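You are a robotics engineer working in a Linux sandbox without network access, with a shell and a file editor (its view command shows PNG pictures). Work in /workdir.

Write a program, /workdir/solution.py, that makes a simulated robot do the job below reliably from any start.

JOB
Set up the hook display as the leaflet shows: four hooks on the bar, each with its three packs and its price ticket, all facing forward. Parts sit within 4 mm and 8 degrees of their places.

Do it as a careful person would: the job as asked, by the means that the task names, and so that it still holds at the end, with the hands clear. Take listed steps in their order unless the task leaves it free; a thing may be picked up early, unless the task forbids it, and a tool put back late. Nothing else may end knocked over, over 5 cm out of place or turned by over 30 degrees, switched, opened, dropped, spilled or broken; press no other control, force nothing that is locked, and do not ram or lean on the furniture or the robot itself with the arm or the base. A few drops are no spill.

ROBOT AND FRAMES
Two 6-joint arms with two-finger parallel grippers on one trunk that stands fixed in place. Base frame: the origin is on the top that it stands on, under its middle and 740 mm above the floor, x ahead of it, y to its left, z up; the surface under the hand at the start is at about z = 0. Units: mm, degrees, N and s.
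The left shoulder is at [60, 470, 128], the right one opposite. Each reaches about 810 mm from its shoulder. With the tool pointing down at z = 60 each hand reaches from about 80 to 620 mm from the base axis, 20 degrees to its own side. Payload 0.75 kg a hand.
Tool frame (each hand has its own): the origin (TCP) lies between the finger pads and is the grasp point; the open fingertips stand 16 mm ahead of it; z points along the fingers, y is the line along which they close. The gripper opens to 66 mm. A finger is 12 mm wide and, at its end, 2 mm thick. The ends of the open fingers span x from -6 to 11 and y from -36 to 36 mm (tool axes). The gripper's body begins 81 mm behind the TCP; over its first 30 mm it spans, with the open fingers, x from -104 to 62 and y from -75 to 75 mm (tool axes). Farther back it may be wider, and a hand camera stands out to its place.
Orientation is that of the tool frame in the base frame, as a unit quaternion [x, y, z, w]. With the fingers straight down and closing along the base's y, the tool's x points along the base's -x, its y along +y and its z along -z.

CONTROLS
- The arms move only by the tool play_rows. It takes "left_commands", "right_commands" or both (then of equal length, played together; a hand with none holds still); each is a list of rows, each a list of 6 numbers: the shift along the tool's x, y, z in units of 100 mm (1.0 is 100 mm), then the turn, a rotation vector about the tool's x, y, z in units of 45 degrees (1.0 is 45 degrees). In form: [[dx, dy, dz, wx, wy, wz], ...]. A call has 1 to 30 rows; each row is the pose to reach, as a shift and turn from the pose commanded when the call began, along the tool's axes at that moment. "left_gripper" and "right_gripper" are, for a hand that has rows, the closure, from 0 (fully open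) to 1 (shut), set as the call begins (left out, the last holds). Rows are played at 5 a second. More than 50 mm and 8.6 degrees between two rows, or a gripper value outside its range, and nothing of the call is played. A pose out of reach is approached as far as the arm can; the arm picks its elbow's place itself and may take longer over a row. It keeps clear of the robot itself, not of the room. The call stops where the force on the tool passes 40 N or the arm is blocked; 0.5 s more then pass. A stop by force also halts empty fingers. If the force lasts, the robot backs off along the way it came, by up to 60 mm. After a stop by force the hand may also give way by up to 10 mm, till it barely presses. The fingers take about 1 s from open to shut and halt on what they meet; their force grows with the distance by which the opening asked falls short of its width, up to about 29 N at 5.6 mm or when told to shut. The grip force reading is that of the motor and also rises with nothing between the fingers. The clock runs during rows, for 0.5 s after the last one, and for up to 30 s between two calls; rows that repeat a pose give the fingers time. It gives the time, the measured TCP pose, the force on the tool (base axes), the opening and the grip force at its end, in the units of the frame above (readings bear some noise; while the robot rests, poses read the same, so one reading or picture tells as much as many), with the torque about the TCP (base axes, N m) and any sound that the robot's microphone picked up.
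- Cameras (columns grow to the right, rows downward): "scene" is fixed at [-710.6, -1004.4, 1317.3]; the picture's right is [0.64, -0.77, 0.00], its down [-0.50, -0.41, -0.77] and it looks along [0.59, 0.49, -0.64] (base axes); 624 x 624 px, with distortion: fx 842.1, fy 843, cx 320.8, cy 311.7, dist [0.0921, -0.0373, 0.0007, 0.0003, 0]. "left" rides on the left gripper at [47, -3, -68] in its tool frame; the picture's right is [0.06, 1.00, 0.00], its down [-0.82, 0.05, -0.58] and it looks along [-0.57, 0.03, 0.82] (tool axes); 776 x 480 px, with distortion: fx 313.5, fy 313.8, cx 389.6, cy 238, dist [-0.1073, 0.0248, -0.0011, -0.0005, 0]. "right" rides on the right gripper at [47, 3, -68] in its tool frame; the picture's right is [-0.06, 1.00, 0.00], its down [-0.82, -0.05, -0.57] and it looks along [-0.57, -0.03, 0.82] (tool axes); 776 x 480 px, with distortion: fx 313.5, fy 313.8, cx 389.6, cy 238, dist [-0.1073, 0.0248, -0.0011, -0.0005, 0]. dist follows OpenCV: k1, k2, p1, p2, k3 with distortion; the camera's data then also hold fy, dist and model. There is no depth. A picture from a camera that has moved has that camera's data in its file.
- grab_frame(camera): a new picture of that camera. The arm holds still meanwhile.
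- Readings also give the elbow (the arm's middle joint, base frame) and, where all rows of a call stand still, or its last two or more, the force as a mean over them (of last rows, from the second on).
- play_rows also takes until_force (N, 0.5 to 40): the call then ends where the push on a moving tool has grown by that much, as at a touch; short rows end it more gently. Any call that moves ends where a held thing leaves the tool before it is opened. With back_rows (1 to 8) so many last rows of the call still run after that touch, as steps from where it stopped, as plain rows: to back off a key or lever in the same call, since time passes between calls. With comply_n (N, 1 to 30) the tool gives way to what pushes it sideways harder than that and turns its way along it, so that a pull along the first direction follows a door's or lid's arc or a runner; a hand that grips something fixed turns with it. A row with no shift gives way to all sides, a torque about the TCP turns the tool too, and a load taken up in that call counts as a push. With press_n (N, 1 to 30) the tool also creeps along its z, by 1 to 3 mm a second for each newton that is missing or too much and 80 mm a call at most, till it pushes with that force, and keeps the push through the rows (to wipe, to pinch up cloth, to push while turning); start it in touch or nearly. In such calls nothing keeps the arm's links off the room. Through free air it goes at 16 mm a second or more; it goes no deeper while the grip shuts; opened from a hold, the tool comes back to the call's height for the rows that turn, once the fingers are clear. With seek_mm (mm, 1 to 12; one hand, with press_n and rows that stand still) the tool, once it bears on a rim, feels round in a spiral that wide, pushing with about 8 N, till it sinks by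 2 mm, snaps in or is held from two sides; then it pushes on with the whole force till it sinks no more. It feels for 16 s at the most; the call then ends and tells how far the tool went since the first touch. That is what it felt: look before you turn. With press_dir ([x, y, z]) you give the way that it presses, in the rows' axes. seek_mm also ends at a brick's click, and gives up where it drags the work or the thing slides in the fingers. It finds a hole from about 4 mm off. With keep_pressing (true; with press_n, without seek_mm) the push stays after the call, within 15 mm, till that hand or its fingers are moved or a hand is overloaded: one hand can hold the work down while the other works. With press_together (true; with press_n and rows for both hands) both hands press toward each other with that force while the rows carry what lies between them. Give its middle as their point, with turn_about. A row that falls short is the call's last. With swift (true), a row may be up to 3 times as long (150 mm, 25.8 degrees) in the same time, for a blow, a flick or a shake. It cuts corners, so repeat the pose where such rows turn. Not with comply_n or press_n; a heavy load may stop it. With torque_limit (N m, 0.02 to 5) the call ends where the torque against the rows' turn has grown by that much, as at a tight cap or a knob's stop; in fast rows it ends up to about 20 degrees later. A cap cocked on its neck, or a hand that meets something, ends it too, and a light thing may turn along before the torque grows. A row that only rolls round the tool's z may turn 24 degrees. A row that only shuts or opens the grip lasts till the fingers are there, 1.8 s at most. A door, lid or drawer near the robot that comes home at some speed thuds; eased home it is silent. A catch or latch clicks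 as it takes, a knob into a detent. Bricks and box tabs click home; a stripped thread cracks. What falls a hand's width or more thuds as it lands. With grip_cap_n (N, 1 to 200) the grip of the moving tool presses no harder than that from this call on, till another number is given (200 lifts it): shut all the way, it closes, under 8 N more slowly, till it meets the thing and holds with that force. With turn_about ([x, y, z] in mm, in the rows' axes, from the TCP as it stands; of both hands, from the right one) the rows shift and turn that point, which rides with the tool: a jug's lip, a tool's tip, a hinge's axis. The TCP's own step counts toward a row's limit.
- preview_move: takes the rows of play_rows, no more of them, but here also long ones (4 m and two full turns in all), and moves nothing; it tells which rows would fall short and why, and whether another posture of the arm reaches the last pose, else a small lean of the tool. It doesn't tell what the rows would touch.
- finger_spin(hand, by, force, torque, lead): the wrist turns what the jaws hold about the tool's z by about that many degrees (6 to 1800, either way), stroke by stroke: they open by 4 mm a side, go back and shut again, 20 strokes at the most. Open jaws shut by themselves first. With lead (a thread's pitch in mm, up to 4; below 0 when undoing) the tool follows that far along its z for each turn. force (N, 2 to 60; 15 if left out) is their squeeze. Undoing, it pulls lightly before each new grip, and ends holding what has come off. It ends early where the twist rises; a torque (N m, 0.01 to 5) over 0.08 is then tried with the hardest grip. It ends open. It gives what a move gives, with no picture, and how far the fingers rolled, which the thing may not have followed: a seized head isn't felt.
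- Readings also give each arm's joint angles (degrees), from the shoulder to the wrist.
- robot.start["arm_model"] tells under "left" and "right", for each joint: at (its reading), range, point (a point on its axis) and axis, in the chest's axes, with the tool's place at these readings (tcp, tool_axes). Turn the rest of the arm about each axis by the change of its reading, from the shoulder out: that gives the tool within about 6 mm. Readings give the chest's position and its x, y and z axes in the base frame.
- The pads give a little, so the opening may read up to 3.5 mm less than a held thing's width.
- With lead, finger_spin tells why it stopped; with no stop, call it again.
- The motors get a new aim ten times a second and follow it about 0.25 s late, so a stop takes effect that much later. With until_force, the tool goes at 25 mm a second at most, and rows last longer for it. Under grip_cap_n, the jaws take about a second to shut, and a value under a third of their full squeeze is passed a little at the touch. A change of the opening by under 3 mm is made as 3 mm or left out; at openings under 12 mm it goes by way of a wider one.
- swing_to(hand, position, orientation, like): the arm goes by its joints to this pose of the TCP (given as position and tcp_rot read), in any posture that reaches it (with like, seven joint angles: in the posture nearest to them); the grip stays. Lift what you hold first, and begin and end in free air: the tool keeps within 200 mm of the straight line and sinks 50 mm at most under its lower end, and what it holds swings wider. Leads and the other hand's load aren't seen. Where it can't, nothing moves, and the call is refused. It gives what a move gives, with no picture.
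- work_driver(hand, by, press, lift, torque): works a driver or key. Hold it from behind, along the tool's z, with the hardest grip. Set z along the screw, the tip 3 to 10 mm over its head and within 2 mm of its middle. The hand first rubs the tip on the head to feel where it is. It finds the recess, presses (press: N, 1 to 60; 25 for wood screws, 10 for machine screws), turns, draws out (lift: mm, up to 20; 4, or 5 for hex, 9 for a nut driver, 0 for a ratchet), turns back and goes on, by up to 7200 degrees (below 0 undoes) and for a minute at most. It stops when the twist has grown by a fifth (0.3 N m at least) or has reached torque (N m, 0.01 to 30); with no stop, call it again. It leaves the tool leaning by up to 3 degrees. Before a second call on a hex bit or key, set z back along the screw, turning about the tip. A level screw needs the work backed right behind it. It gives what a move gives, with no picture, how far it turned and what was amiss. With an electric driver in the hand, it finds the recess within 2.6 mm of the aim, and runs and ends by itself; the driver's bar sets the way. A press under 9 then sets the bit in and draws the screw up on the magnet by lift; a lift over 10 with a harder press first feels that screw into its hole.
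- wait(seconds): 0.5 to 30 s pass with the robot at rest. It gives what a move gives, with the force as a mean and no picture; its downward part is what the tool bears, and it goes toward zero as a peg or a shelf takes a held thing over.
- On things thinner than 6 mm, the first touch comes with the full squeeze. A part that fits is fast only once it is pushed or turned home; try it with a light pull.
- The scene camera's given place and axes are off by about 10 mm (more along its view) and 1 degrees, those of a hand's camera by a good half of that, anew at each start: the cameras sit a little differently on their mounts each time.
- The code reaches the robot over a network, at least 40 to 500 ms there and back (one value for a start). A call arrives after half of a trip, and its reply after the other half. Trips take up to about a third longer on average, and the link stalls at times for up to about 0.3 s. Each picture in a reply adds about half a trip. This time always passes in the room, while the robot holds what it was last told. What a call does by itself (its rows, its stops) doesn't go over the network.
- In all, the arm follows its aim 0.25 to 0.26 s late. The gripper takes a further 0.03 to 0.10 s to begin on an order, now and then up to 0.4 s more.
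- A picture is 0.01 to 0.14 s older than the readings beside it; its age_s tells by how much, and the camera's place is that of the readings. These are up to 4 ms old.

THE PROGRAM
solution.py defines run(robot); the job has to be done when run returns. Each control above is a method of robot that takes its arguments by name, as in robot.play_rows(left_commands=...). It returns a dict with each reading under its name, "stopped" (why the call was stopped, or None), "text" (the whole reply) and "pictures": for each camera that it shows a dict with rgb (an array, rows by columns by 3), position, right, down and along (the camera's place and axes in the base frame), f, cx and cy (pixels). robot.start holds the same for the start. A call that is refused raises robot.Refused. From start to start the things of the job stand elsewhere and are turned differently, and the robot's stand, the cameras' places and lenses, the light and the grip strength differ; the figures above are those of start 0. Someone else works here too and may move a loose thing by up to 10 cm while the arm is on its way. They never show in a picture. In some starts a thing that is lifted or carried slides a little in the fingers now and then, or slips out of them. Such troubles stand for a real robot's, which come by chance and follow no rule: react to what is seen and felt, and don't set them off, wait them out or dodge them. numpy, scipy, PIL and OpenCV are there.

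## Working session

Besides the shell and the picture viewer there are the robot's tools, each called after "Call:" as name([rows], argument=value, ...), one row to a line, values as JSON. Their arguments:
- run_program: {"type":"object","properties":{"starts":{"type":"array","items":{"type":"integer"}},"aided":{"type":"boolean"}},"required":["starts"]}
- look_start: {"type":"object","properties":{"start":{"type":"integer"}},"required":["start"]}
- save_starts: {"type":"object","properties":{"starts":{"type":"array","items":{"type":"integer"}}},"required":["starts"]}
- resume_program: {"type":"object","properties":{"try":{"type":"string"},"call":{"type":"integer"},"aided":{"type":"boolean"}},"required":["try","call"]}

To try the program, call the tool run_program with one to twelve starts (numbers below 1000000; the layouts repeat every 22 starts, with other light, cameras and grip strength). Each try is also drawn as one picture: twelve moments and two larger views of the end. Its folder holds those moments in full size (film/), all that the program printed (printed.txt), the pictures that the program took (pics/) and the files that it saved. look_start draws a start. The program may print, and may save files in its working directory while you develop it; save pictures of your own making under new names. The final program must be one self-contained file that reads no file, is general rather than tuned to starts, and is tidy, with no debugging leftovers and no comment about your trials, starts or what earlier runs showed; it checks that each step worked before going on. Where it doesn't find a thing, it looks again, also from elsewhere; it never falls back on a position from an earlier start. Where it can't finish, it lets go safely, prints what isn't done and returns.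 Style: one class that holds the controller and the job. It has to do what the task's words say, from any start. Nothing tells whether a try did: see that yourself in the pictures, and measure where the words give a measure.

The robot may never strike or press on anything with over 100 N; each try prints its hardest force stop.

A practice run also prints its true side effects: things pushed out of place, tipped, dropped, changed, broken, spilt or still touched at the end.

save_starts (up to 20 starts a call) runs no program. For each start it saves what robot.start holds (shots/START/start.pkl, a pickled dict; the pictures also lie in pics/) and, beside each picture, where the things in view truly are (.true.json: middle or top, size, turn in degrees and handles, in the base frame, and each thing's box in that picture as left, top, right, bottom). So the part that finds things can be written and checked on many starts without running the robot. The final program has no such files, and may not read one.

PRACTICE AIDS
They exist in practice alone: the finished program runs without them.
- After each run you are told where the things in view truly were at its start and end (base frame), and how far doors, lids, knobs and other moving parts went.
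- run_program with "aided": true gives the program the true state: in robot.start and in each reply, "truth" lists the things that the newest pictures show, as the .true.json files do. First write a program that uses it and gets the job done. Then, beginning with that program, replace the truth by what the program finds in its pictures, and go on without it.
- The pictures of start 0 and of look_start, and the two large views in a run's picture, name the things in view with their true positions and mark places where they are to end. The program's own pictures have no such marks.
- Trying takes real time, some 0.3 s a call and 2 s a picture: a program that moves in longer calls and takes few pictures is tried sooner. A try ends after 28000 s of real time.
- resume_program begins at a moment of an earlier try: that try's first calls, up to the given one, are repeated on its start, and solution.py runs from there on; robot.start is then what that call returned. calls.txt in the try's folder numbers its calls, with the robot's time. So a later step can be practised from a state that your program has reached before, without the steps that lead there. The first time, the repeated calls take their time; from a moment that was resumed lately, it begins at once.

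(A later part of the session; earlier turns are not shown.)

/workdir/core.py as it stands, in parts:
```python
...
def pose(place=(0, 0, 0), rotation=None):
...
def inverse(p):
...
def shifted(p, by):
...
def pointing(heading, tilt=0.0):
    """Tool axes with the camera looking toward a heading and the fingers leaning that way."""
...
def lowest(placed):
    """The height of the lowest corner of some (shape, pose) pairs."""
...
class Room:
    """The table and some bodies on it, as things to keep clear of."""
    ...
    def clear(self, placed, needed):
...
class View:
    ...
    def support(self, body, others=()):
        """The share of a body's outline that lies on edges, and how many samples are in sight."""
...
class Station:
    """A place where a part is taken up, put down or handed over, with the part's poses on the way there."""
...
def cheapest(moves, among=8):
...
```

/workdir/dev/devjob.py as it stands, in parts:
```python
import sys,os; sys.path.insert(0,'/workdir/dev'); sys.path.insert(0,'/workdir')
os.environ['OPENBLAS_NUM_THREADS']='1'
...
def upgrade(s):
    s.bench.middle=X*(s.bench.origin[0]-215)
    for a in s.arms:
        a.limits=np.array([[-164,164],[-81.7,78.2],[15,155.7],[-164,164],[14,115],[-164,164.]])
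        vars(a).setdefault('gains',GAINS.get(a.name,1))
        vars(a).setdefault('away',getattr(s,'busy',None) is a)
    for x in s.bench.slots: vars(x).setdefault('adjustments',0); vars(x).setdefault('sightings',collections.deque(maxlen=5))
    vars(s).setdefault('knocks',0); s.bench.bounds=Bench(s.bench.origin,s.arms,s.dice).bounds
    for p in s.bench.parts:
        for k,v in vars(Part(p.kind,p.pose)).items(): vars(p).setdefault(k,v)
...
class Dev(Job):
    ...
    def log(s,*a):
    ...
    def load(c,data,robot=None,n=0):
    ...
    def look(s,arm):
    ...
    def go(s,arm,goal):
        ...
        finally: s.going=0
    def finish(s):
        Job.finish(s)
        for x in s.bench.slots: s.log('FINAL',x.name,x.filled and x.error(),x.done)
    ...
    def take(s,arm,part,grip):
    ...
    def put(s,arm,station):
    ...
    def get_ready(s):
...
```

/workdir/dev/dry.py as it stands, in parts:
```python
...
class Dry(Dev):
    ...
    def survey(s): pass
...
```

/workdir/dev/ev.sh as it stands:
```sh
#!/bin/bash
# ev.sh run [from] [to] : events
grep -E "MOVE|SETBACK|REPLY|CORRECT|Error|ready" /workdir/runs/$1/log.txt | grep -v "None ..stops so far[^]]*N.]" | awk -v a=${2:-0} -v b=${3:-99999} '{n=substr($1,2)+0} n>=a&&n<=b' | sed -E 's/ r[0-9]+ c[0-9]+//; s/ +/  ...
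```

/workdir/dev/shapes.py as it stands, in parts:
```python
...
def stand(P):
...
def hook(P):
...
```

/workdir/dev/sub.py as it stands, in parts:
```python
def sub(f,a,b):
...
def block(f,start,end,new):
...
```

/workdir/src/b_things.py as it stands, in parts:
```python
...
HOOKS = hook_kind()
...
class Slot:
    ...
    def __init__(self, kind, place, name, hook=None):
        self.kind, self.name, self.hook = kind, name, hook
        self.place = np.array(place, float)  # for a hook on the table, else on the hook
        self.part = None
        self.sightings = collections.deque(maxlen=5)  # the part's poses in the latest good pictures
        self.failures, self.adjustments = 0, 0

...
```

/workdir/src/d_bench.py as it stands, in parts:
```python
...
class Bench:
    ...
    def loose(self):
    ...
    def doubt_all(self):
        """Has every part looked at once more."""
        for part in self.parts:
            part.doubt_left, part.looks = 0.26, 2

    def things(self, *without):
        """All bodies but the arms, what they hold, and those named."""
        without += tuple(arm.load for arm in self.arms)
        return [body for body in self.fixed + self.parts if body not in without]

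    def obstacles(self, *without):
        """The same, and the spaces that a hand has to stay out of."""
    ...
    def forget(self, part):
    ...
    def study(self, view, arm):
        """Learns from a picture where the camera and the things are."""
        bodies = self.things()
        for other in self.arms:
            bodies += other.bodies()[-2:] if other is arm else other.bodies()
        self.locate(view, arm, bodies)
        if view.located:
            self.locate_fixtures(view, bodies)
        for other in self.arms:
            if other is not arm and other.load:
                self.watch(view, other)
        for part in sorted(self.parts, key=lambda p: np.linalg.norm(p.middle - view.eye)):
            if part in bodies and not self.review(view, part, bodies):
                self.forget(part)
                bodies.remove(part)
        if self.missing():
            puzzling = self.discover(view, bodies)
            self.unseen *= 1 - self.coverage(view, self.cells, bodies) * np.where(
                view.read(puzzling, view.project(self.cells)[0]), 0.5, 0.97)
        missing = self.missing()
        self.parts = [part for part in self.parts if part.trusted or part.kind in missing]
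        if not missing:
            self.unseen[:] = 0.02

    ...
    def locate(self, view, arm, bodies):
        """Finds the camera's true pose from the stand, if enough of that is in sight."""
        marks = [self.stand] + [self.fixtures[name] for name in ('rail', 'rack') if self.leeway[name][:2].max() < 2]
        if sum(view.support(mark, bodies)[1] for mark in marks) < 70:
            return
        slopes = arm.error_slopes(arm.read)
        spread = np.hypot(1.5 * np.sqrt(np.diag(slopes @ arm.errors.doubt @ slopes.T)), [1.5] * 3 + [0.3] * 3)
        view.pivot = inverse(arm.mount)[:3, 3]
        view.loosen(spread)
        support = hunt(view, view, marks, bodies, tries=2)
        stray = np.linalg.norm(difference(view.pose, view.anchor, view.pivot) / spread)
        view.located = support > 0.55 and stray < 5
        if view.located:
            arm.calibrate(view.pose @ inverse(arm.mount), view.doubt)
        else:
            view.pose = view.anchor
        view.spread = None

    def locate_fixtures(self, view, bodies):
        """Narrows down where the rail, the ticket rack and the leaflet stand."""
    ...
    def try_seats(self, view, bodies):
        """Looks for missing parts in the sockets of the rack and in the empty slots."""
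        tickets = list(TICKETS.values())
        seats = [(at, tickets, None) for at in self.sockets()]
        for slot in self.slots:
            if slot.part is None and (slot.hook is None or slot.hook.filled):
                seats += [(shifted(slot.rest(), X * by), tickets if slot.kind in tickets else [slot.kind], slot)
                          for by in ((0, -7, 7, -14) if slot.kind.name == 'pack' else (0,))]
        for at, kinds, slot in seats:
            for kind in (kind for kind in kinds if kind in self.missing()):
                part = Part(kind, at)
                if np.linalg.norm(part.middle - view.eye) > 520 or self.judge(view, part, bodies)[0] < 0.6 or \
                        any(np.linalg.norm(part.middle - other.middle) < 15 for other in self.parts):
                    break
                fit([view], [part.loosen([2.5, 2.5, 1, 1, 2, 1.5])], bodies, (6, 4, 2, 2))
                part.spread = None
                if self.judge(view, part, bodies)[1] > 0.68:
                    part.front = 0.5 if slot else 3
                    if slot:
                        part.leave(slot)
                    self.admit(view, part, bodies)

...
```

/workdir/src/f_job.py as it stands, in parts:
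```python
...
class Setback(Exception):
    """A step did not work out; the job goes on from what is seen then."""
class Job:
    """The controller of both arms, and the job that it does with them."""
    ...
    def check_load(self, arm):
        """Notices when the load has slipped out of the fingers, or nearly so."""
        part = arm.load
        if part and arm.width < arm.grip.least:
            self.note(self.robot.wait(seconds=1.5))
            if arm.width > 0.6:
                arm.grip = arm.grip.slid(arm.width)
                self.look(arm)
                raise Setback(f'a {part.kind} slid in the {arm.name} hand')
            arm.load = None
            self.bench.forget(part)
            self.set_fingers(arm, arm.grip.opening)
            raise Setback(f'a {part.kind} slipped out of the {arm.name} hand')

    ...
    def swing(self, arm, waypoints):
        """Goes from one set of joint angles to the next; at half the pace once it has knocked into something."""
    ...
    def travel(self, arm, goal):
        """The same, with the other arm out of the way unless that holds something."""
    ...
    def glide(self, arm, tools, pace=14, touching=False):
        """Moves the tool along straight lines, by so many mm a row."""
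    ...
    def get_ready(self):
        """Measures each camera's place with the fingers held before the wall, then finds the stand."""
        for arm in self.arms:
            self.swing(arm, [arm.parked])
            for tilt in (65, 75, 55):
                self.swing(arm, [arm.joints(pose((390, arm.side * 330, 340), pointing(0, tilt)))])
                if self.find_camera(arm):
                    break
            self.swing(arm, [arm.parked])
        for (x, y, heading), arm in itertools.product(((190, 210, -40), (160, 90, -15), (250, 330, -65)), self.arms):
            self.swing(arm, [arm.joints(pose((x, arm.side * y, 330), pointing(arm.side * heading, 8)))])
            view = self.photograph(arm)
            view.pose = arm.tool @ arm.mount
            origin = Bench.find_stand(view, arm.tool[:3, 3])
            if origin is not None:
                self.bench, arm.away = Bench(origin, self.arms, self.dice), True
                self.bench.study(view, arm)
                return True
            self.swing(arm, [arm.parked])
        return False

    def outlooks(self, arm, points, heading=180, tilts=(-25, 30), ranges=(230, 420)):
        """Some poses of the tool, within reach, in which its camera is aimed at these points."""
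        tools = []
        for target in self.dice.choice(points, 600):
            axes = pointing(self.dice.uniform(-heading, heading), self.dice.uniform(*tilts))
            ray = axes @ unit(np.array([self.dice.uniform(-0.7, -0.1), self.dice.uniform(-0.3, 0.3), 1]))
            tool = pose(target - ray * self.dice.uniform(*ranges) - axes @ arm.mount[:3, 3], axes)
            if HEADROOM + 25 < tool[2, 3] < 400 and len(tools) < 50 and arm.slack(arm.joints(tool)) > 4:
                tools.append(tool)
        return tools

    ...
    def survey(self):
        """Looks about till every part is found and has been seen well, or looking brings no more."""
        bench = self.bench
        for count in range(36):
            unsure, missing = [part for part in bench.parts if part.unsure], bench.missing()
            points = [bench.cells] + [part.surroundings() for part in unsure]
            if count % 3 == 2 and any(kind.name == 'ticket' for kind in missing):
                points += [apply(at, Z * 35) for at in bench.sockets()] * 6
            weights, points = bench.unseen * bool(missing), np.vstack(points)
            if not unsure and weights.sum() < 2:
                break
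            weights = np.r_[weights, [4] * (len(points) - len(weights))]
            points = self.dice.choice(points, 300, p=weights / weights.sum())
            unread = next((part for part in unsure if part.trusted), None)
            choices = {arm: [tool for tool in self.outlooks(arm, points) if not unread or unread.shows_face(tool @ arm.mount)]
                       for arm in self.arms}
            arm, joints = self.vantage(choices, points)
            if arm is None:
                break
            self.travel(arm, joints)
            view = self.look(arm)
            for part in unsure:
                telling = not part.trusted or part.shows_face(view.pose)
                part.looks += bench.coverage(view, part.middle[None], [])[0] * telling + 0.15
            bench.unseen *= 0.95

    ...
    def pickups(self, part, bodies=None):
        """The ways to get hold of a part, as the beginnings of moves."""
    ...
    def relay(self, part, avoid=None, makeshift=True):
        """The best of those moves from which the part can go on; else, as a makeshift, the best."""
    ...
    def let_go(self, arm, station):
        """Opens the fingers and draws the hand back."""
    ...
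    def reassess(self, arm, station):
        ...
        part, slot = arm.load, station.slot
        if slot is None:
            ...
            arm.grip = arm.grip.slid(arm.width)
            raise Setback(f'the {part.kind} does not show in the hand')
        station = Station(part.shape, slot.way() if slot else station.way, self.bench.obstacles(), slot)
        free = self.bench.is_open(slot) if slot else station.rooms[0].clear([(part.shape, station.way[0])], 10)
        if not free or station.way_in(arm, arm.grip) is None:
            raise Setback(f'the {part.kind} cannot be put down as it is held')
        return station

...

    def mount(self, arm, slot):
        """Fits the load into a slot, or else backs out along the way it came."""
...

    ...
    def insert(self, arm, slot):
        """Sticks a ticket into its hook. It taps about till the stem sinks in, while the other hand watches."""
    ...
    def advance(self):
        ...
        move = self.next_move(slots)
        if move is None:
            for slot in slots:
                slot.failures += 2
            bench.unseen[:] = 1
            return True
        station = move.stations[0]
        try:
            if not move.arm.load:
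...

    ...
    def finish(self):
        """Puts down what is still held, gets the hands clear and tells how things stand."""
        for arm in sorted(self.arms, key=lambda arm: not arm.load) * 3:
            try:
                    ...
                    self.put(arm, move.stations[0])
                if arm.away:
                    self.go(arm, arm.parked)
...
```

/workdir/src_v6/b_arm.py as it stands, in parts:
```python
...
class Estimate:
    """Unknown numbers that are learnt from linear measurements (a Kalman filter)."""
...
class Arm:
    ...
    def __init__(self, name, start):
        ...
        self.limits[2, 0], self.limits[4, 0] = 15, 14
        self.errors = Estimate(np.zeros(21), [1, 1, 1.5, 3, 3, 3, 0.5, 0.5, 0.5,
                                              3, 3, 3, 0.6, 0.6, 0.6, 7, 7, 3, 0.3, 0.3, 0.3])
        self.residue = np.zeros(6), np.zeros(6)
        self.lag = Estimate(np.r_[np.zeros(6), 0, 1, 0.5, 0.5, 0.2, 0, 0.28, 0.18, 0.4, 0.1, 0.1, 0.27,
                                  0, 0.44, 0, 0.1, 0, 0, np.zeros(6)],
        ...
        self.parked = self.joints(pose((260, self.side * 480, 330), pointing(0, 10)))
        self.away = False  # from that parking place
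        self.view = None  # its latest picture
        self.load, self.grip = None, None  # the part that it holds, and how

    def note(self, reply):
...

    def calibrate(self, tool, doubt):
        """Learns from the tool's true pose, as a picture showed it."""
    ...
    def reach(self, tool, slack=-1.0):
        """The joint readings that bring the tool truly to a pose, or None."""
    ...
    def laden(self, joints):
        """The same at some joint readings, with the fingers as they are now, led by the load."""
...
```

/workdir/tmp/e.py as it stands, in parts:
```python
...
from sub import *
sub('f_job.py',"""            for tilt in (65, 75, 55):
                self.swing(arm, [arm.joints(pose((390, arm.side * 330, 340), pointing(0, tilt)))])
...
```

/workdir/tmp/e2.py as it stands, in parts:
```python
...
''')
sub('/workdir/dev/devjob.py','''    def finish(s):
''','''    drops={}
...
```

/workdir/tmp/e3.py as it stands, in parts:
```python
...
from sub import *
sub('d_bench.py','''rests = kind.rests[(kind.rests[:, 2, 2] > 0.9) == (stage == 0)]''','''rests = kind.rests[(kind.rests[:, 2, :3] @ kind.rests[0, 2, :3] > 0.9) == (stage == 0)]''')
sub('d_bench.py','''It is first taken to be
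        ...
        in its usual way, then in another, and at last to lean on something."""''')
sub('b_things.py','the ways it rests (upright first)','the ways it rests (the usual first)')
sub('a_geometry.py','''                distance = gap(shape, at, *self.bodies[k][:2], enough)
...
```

```bash
cd /workdir; rm -rf src_v7; cp -r src src_v7; cat > tmp/e1.py <<'E'
import sys; sys.path.insert(0,'/workdir/dev')
from sub import *
# 1: dropped parts free their slots; seats are only tried where something was brought
sub('d_bench.py','''        self.parts = [part for part in self.parts if part.trusted or part.kind in missing]
''','''        for part in [p for p in self.parts if p in bodies and not p.trusted and p.kind not in missing]:
            self.forget(part)
''')
sub('d_bench.py','''"""Looks for missing parts in the sockets of the rack and in the empty slots."""''',
 '''"""Looks for missing parts in the sockets of the rack, and in the slots that one was brought to."""''')
sub('d_bench.py','if slot.part is None and (slot.hook is None or slot.hook.filled):','if slot.visited and slot.part is None and (slot.hook is None or slot.hook.filled):')
sub('b_things.py','''        self.part = None
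        self.sightings''','''        self.part = None
        self.visited = False  # by a hand with a part for it
        self.sightings''')
sub('f_job.py','''        part = arm.load
        try:
            {'hook': self.seat''','''        part, slot.visited = arm.load, True
        try:
            {'hook': self.seat''')
# 2: second chance
sub('d_bench.py','''        """Has every part looked at once more."""
        for part in self.parts:
            part.doubt_left, part.looks = 0.26, 2
''','''        """Has every part looked at once more, and every slot that was given up tried once more."""
        for part in self.parts:
            part.doubt_left, part.looks = 0.26, 2
        for slot in self.slots:
            slot.failures = min(slot.failures, 4)
''')
sub('f_job.py','''        if move is None:
            for slot in slots:
                slot.failures += 2
            bench.unseen[:] = 1
            return True
''','''        if move is None:
            if holder:
                self.shed(holder)
            else:
                bench.start_over(slots)
            return True
''')
sub('f_job.py','''        bench = self.bench
        if not any(arm.load for arm in self.arms):
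            self.survey()''','''        bench, holder = self.bench, next((arm for arm in self.arms if arm.load), None)
        if not holder:
            self.survey()''')
sub('d_bench.py','''    def things(self, *without):''','''    def start_over(self, slots):
        """Has the parts for some slots, which could not be filled, searched for anew all over the table."""
        for part in self.loose():
            if any(slot.kind is part.kind for slot in slots):
                self.forget(part)
        for slot in slots:
            slot.failures += 2
        self.unseen[:] = 1

    def things(self, *without):''')
# 4: last resort
sub('f_job.py','''    def mount(self, arm, slot):''','''    def shed(self, arm):
        """Gets rid of the load: on a free spot if one can be reached from the parking place, else
        beneath that, as low as there is room for."""
        self.go(arm, arm.parked)
        part, room, tool = arm.load, Room(self.bench.obstacles()), arm.tool
        part.failures += 1
        if part.failures < 6 and (move := self.relay(part)):
            self.put(arm, move.stations[0])
            return
        while (joints := arm.reach(shifted(tool, Z * -2))) is not None and room.clear(arm.laden(joints), 0):
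            tool = shifted(tool, Z * -2)
        arm.away = True
        self.glide(arm, [tool])
        self.let_go(arm, Station(part.shape, [part.pose], self.bench.obstacles()))

    def mount(self, arm, slot):''')
block('f_job.py','''        for arm in sorted(self.arms, key=lambda arm: not arm.load) * 3:''','''                if arm.away:''','''        for arm in sorted(self.arms, key=lambda arm: not arm.load) * 7:
            try:
                if arm.load:
                    self.shed(arm)
''')
# 3: bearings
sub('b_arm.py','''        self.errors = Estimate(np.zeros(21), [1, 1, 1.5, 3, 3, 3, 0.5, 0.5, 0.5,
                                              3, 3, 3, 0.6, 0.6, 0.6, 7, 7, 3, 0.3, 0.3, 0.3])
        self.residue = np.zeros(6), np.zeros(6)
''','''        self.forget_errors()
        self.misses = np.inf  # pictures in a row that should have shown the stand, but did not
''')
sub('b_arm.py','''    def calibrate(self, tool, doubt):''','''    def forget_errors(self):
        self.errors = Estimate(np.zeros(21), [1, 1, 1.5, 3, 3, 3, 0.5, 0.5, 0.5,
                                              3, 3, 3, 0.6, 0.6, 0.6, 7, 7, 3, 0.3, 0.3, 0.3])
        self.residue = np.zeros(6), np.zeros(6)

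    def calibrate(self, tool, doubt):''')
sub('d_bench.py','''        if sum(view.support(mark, bodies)[1] for mark in marks) < 70:
            return
''','''        in_sight = sum(view.support(mark, bodies)[1] for mark in marks)
        if in_sight < 70:
            return
''')
sub('d_bench.py','''            arm.calibrate(view.pose @ inverse(arm.mount), view.doubt)
        else:
            view.pose = view.anchor
''','''            arm.calibrate(view.pose @ inverse(arm.mount), view.doubt)
            arm.misses = 0
        else:
            view.pose = view.anchor
            arm.misses += in_sight > 230
''')
sub('f_job.py','''        for (x, y, heading), arm in itertools.product(((190, 210, -40), (160, 90, -15), (250, 330, -65)), self.arms):
            self.swing(arm, [arm.joints(pose((x, arm.side * y, 330), pointing(arm.side * heading, 8)))])
''','''        for k, arm in itertools.product(range(3), self.arms):
            self.swing(arm, [arm.joints(arm.overviews[k])])
''')
sub('b_arm.py','''        self.away = False  # from that parking place
''','''        self.away = False  # from that parking place
        self.overviews = [pose((x, self.side * y, 330), pointing(self.side * heading, 8))
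                          for x, y, heading in ((190, 210, -40), (160, 90, -15), (250, 330, -65))]
''')
sub('f_job.py','''    def outlooks(self, arm, points,''','''    def take_bearings(self, arm):
        """Learns afresh how an arm's readings err, from a picture of the whole stand."""
        arm.forget_errors()
        for tool in arm.overviews:
            joints = arm.reach(shifted(tool, self.bench.origin * Y))
            if joints is not None:
                self.travel(arm, joints)
                if self.look(arm).located:
                    break
        arm.misses = 0

    def outlooks(self, arm, points,''')
sub('f_job.py','''        for count in range(36):
            unsure,''','''        for count in range(36):
            for arm in self.arms:
                if arm.misses > 1:
                    self.take_bearings(arm)
            unsure,''')
sub('f_job.py','''            raise Setback(f'the {part.kind} does not show in the hand')
''','''            raise Setback(f'the {part.kind} does not show in the hand')
        elif part.kind is HOOKS and not arm.view.located:
            self.shed(arm)
            raise Setback('the bar is not where it was expected')
''')
sub('/workdir/dev/devjob.py',"vars(x).setdefault('adjustments',0);","vars(x).setdefault('adjustments',0); vars(x).setdefault('visited',True);")
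sub('/workdir/dev/devjob.py',"        vars(a).setdefault('gains',","        vars(a).setdefault('misses',0); vars(a).setdefault('overviews',[pose((x,a.side*y,330),pointing(a.side*h,8)) for x,y,h in ((190,210,-40),(160,90,-15),(250,330,-65))])\n        vars(a).setdefault('gains',")
sub('/workdir/dev/devjob.py',"    def finish(s):","    def take_bearings(s,arm):\n        s.log('BEARINGS ready',arm.name,arm.misses); Job.take_bearings(s,arm)\n    def shed(s,arm):\n        s.log('SHED MOVE',arm.name,arm.load.kind); Job.shed(s,arm)\n    def finish(s):")
E
python tmp/e1.py && dev/build.sh && sed -n 1,80p dev/dry.py
```

```text
# dry.py layout [-v]: planner dry run on a surveyed state (no pictures, perfect motion)
from devjob import *
import replay,glob
class Dry(Dev):
    def log(s,*a):
        s.lines.append(f'[c{time.process_time():.0f}] '+' '.join(map(str,a)))
        if '-v' in sys.argv: print(s.lines[-1],flush=True)
    def save(s,n): pass
    def survey(s): pass
    def play(s,arm,poses,**o): return {}
    def follow(s,arm,path,touching=False):
        arm.read=arm.frames(path[-1])[5]; s.rows+=len(path)+5
        if arm.load: arm.load.pose=arm.tool@inverse(arm.grip.tool)
    def set_fingers(s,arm,w,squeeze=200): arm.width=w or s.cur.least+1; s.rows+=8
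    def look(s,arm):
        for p in s.bench.parts: p.seen=arm.view.number
        s.nl+=1
        return arm.view
    def take(s,arm,part,grip): s.cur=grip; Job.take(s,arm,part,grip)
    def next_move(s,slots):
        open(f'tmp/dry_last{s.L}.pkl','wb').write(s.state())
        m=Dev.next_move(s,slots)
        if m is None: raise SystemExit
        s.nm+=1; s.worst=max(s.worst,m.cost)
        if s.nm>48: raise SystemExit
        return m
    def grasp(s,arm,part,grip,outside): s.cur=grip; Job.grasp(s,arm,part,grip,outside)
    put=Job.put; settle=Job.settle; carry=Job.carry; lower=Job.lower
def state(L):
    import re
    for r in sorted(glob.glob('runs/0[2-9]*_start*'),reverse=True):
        if int(r.split('start')[1])%22==L and os.path.exists(r+'/log.txt'):
            t=open(r+'/log.txt').read(); m=re.search(r'^\[(\d+) [^\n]*\] MOVE',t,re.M)
            if m and 'ready True' in t:
                f=[f for f in replay.looks(r[5:]) if int(f[-8:-4])>int(m[1])]
                if f: return pickle.load(open(f[0],'rb'))[2]
    f=glob.glob(f'runs/01[34]_start{L+22}/st/surveyed.pkl')+[f'tmp/L{L}.pkl']
    return open(f[0],'rb').read()
def dry(L):
    s=Dry.load(state(L)); s.robot=replay.Fake(); s.rows=s.nl=s.nm=s.worst=0; s.lines=[]; s.L=L
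    s.bench.steps=display_slots(s.bench.origin); s.bench.slots=sum(s.bench.steps,[])
    for p in s.bench.parts: p.searches=p.allowance=0; p.grips=[]
    s.dice=np.random.default_rng(int(os.environ.get('SEED',0)))
    try: s.work()
    except (SystemExit,SystemError): pass
    open(f'tmp/dry{L}.txt','w').write('\n'.join(s.lines))
    print(L,'moves',s.nm,'rows',s.rows,'looks',s.nl,'cpu %.0f'%time.process_time(),'undone',[x.name for x in s.bench.slots if not x.filled][:3],'parts',len(s.bench.parts))
if __name__=='__main__': dry(int(sys.argv[1]))
```

```bash
cd /workdir; cat > tmp/e2.py <<'E'
import sys; sys.path.insert(0,'/workdir/dev')
from sub import *
sub('f_job.py','''            self.shed(arm)
            raise Setback('the bar is not''','''            self.take_bearings(arm)
            raise Setback('the bar is not''')
sub('b_arm.py','''        self.residue = np.zeros(6), np.zeros(6)

    def calibrate''','''        self.residue, self.misses = (np.zeros(6), np.zeros(6)), 0

    def calibrate''')
E
python tmp/e2.py && dev/build.sh; cat > solution.py <<'E'
import sys; sys.path.insert(0,'/workdir/dev')
from devjob import *
def run(robot):
    j=Dev(robot); core.print=lambda *a: j.log(*a) if str(a[0]).startswith('Setback') else print(str(a[0])[:100])
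    try:
        j.get_ready(); j.survey()
        k=int(os.getcwd().split('start')[-1])
        for step,f in (((0,0),(1,9)) if k==122 else ((0,9),(4,9))):
            parts=[p for p in j.bench.loose() if any(s.kind is p.kind for s in j.bench.steps[step])]
            m=cheapest([m for p in parts for m in j.pickups(p)])
            j.take(m.arm,m.part,m.grip); m.part.failures=f
            j.shed(m.arm); j.look(m.arm)
        j.finish()
    except Exception as e:
        j.log(traceback.format_exc()); print('crash',e)
E
```

```text
(no output)
```

Call:
run_program(starts=[122,123], aided=true)

```text
start 122: the program ran to its end; ended at 190 s after 72 calls; force stops 0; side effects: none; picture: runs/039_start122/film.png
truly, at the start (base frame, mm): display hook middle [314.0, 616.0, 23.0], turned 150.0 degrees; green price ticket middle [412.0, -328.0, 27.0], turned -90.0 degrees; scourer pack middle [361.0, -173.0, 52.0], turned -41.0 degrees; scourer pack middle [340.0, 61.0, 52.0], turned 127.0 degrees; scourer pack middle [183.0, -72.0, 52.0], turned -70.0 degrees; display hook middle [621.0, 313.0, 23.0], turned 89.0 degrees; blue price ticket middle [412.0, -232.0, 27.0], turned -90.0 degrees; rim block pack middle [171.0, 163.0, 62.0], turned -101.0 degrees; rim block pack middle [142.0, -238.0, 62.0], turned -50.0 degrees; rim block pack middle [153.0, 572.0, 62.0], turned -115.0 degrees; display hook middle [189.0, 333.0, 23.0], turned -163.0 degrees; red price ticket middle [468.0, -328.0, 27.0], turned -90.0 degrees; lint sheet pack middle [404.0, -394.0, 67.0], turned 32.0 degrees; lint sheet pack middle [432.0, 496.0, 67.0], turned -157.0 degrees; lint sheet pack middle [425.0, 646.0, 67.0], turned -142.0 degrees; display hook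 middle [571.0, 87.0, 23.0], turned -74.0 degrees
truly, at the end (base frame, mm): display hook middle [314.0, 616.0, 23.0], turned 150.0 degrees; green price ticket middle [412.0, -328.0, 27.0], turned -90.0 degrees; scourer pack middle [361.0, -173.0, 52.0], turned -41.0 degrees; scourer pack middle [340.0, 61.0, 52.0], turned 127.0 degrees; scourer pack middle [183.0, -72.0, 52.0], turned -70.0 degrees; display hook middle [621.0, 313.0, 23.0], turned 89.0 degrees; blue price ticket middle [412.0, -232.0, 27.0], turned -90.0 degrees; rim block pack middle [171.0, 163.0, 62.0], turned -101.0 degrees; rim block pack middle [142.0, -238.0, 62.0], turned -50.0 degrees; rim block pack middle [153.0, 572.0, 62.0], turned -115.0 degrees; display hook middle [281.0, 454.0, 16.0], turned 142.0 degrees; red price ticket middle [468.0, -328.0, 27.0], turned -90.0 degrees; lint sheet pack middle [404.0, -394.0, 67.0], turned 32.0 degrees; lint sheet pack middle [244.0, 486.0, 67.0], turned -91.0 degrees; lint sheet pack middle [425.0, 646.0, 67.0], turned -142.0 degrees; display hook middle [571.0, 87.0, 23.0], turned -74.0 degrees
Not done: hook 1, hook 2, hook 3, hook 4, green pack 1, blue pack 1, red pack 1, yellow pack 1, gree

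start 123: the program ran to its end; ended at 251 s after 79 calls; force stops 0; side effects: none; picture: runs/039_start123/film.png
truly, at the start (base frame, mm): display hook middle [378.0, 469.0, 23.0], turned 158.0 degrees; green price ticket middle [412.0, -428.0, 27.0], turned -90.0 degrees; scourer pack middle [332.0, -333.0, 52.0], turned -137.0 degrees; scourer pack middle [510.0, 306.0, 52.0], turned -104.0 degrees; scourer pack middle [354.0, -72.0, 52.0], turned -129.0 degrees; display hook middle [61.0, 325.0, 23.0], turned -98.0 degrees; blue price ticket middle [412.0, -332.0, 27.0], turned -90.0 degrees; rim block pack middle [405.0, 106.0, 62.0], turned -82.0 degrees; rim block pack middle [301.0, 48.0, 62.0], turned 15.0 degrees; rim block pack middle [268.0, 343.0, 62.0], turned 54.0 degrees; display hook middle [260.0, 483.0, 23.0], turned -101.0 degrees; red price ticket middle [468.0, -428.0, 27.0], turned -90.0 degrees; lint sheet pack middle [220.0, -334.0, 67.0], turned -169.0 degrees; lint sheet pack middle [237.0, 111.0, 67.0], turned -164.0 degrees; lint sheet pack middle [461.0, 557.0, 67.0], turned -42.0 degrees; display hook middle [582.0, 331.0, 23.0], turned 18.0 degrees
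truly, at the end (base frame, mm): display hook middle [351.0, 423.0, 59.0], turned 135.0 degrees; green price ticket middle [412.0, -428.0, 27.0], turned -90.0 degrees; scourer pack middle [332.0, -333.0, 52.0], turned -137.0 degrees; scourer pack middle [510.0, 306.0, 52.0], turned -104.0 degrees; scourer pack middle [354.0, -72.0, 52.0], turned -129.0 degrees; display hook middle [61.0, 325.0, 23.0], turned -98.0 degrees; blue price ticket middle [412.0, -332.0, 27.0], turned -90.0 degrees; rim block pack middle [405.0, 106.0, 62.0], turned -82.0 degrees; rim block pack middle [301.0, 48.0, 62.0], turned 15.0 degrees; rim block pack middle [268.0, 343.0, 62.0], turned 54.0 degrees; display hook middle [352.0, 549.0, 23.0], turned -60.0 degrees; red price ticket middle [261.0, -481.0, 23.0], turned -1.0 degrees; lint sheet pack middle [220.0, -334.0, 67.0], turned -169.0 degrees; lint sheet pack middle [237.0, 111.0, 67.0], turned -164.0 degrees; lint sheet pack middle [461.0, 557.0, 67.0], turned -42.0 degrees; display hook middle [582.0, 331.0, 23.0], turned 18.0 degrees
Not done: hook 1, hook 2, hook 3, hook 4, green pack 1, blue pack 1, red pack 1, yellow pack 1, gree
```

```bash
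cd /workdir; for r in 039_start122 039_start123; do dev/ev.sh $r; grep -A3 BEARINGS runs/$r/log.txt | cut -c1-170; done; sed -n '/took/,$p' runs/039_start123/log.txt | grep -v FINAL | cut -c1-200 | head -40
```

```text
[10 t19] ready True [425 75 0. ] [array([-0.3, 5. , 0.5, -0.3, -0.2, -0.1]), array([0.3, -0.8, 2.4, -0.2, -0.3, 0.1])]
[10 t19] BEARINGS ready right inf
[45 t138] SHED MOVE left hook
[66 t174] SHED MOVE left red pack
[10 t19 r29 c13] BEARINGS ready right inf
[13 t36 r47 c18] look right 4.8s loc=1 [-6.3 -9.5  1.3 -1.8 -2.8  3.9] unseen=1039
     + blue ticket [ 402.3 -242.5   26.9] rest=1 yaw=0
     + red ticket [ 458.7 -338.5   27. ] rest=1 yaw=0
[10 t22] ready True [438 -7.9 -0. ] [array([-2.7, -0.9, 2.4, -0.3, 0.2, 0. ]), array([3.4, 0.4, 3.6, 0.1, 0. , -0.4])]
[10 t22] BEARINGS ready right inf
[56 t190] SHED MOVE left hook
[59 t199] REPLY None ['heard: thud']
[72 t228] SHED MOVE right red ticket
[10 t22 r32 c14] BEARINGS ready right inf
[13 t40 r52 c20] look right 6.7s loc=1 [-2.  13.4  1.5  1.5 -1.4 -0.3] unseen=1014
     + green ticket [ 414.7 -421.3   26.9] rest=1 yaw=0
     + blue ticket [ 414.7 -325.3   26.9] rest=1 yaw=0
[56 t190 r239 c85]   took hook w 29.7
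[56 t190 r239 c85] SHED MOVE left hook
[59 t199] REPLY None ['heard: thud']
[61 t201 r261 c90] look left 4.6s loc=1 [-0.3  0.8 -0.4  0.   0.  -0. ] unseen=114
     + hook [347.8 553.6  17.4] rest=0 yaw=-151
     - hook [381.1 477.9  23. ]
     - hook [215.7 490.8 102.5]
[64 t211 r274 c94] look right 3.8s loc=0  unseen=111
[67 t219 r283 c98] look right 3.6s loc=0  unseen=111
[69 t225 r288 c98]   settle(1.6) [-0.6  0.1 -3.  -0.2  0.3 -0.1] -> [ 0.6 -0.  -0.5 -0.2 -0.1  0.2] in 1 F=[-3.8 -0.4  0.6]
[72 t228 r296 c102] look right 3.5s loc=0  unseen=111 inhand=[ 0.   0.1 -0.  -0.   0.   0.6] w=1.9
[72 t228 r296 c102]   took red ticket w 1.9
[72 t228 r296 c102] SHED MOVE right red ticket
[78 t246 r320 c104] look right 1.9s loc=1 [ 1.2  0.3 -1.1 -0.2  0.  -0.1] unseen=111
```

View /workdir/runs/039_start123/film.png

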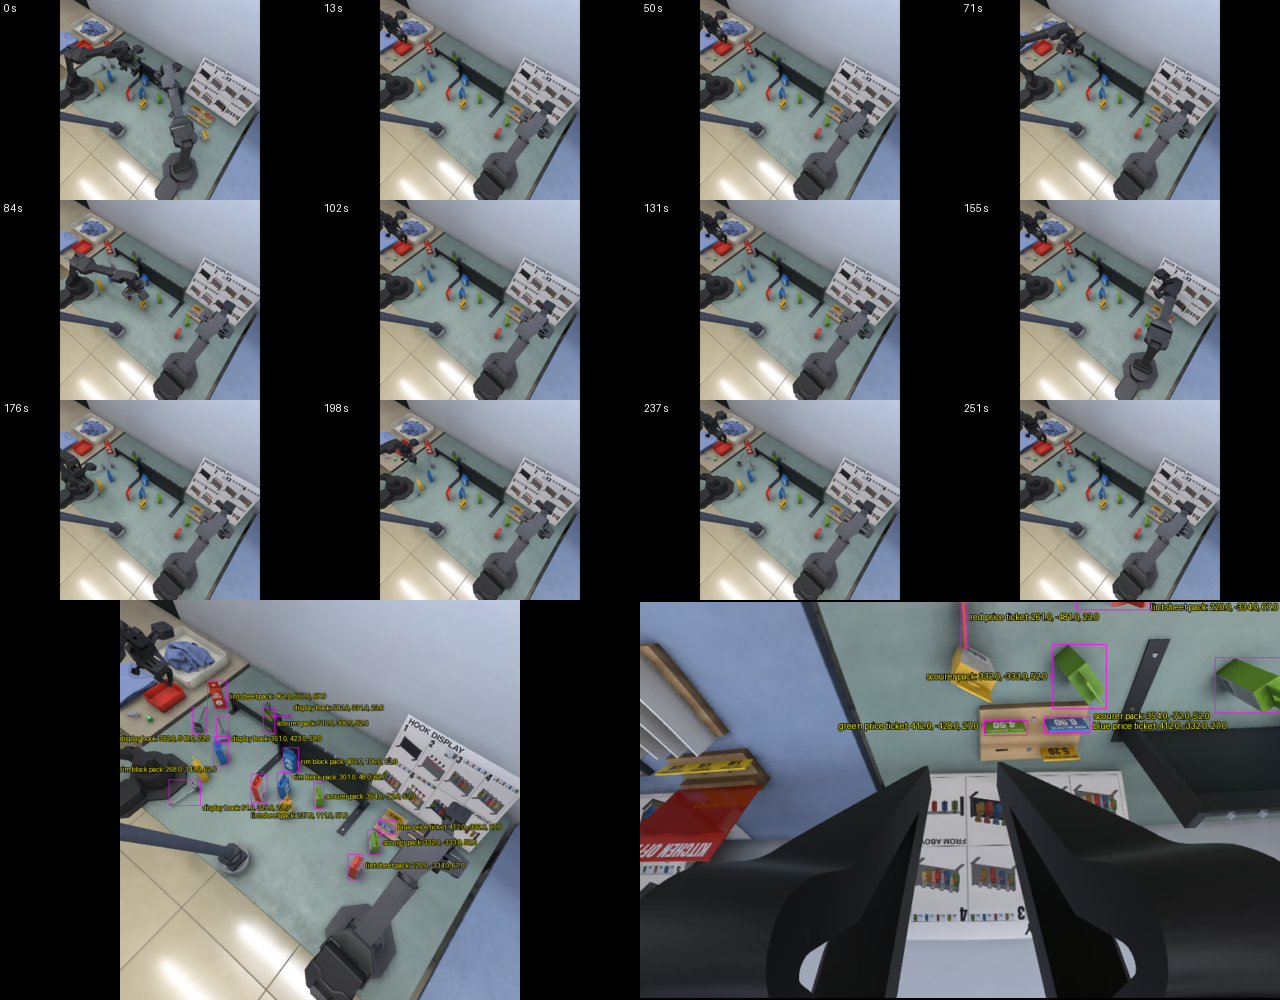

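```bash
cd /workdir; cat > tmp/e3.py <<'E'
import sys; sys.path.insert(0,'/workdir/dev')
from sub import *
block('f_job.py','    def shed(self, arm):','    def mount(self','''    def shed(self, arm):
        """Gets rid of the load: on a free spot if one can be reached from the parking place, else
        near that, wherever it can be brought down lowest."""
        def sunk(tool):
            while (joints := arm.reach(shifted(tool, Z * -3))) is not None and room.clear(arm.laden(joints), 2):
                tool = shifted(tool, Z * -3)
            return tool

        self.go(arm, arm.parked)
        part, room = arm.load, Room(self.bench.obstacles())
        part.failures += 1
        if part.failures < 6 and (move := self.relay(part)):
            self.put(arm, move.stations[0])
            return
        above = min((shifted(arm.tool, (x, y, 0)) for x in (0, 50, 100) for y in (0, 60, -60, 120, -120)),
                    key=lambda tool: sunk(tool)[2, 3])
        arm.away = True
        self.glide(arm, [above, sunk(above)])
        self.let_go(arm, Station(part.shape, [part.pose], self.bench.obstacles()))

''')
E
python tmp/e3.py && dev/build.sh; cp solution.py tmp/shedtest.py
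cat > solution.py <<'E'
import sys; sys.path.insert(0,'/workdir/dev')
from devjob import *
def run(robot):
    k=int(os.getcwd().split('start')[-1])
    if k==101:
        sys.path.insert(0,'/workdir/tmp'); import shedtest; return shedtest.run(robot)
    j=Dev(robot); core.print=lambda *a: j.log(*a) if str(a[0]).startswith('Setback') else print(str(a[0])[:100])
    try: j.run()
    except Exception as e:
        j.log(traceback.format_exc()); print('crash',e)
E
```

```text
(no output)
```

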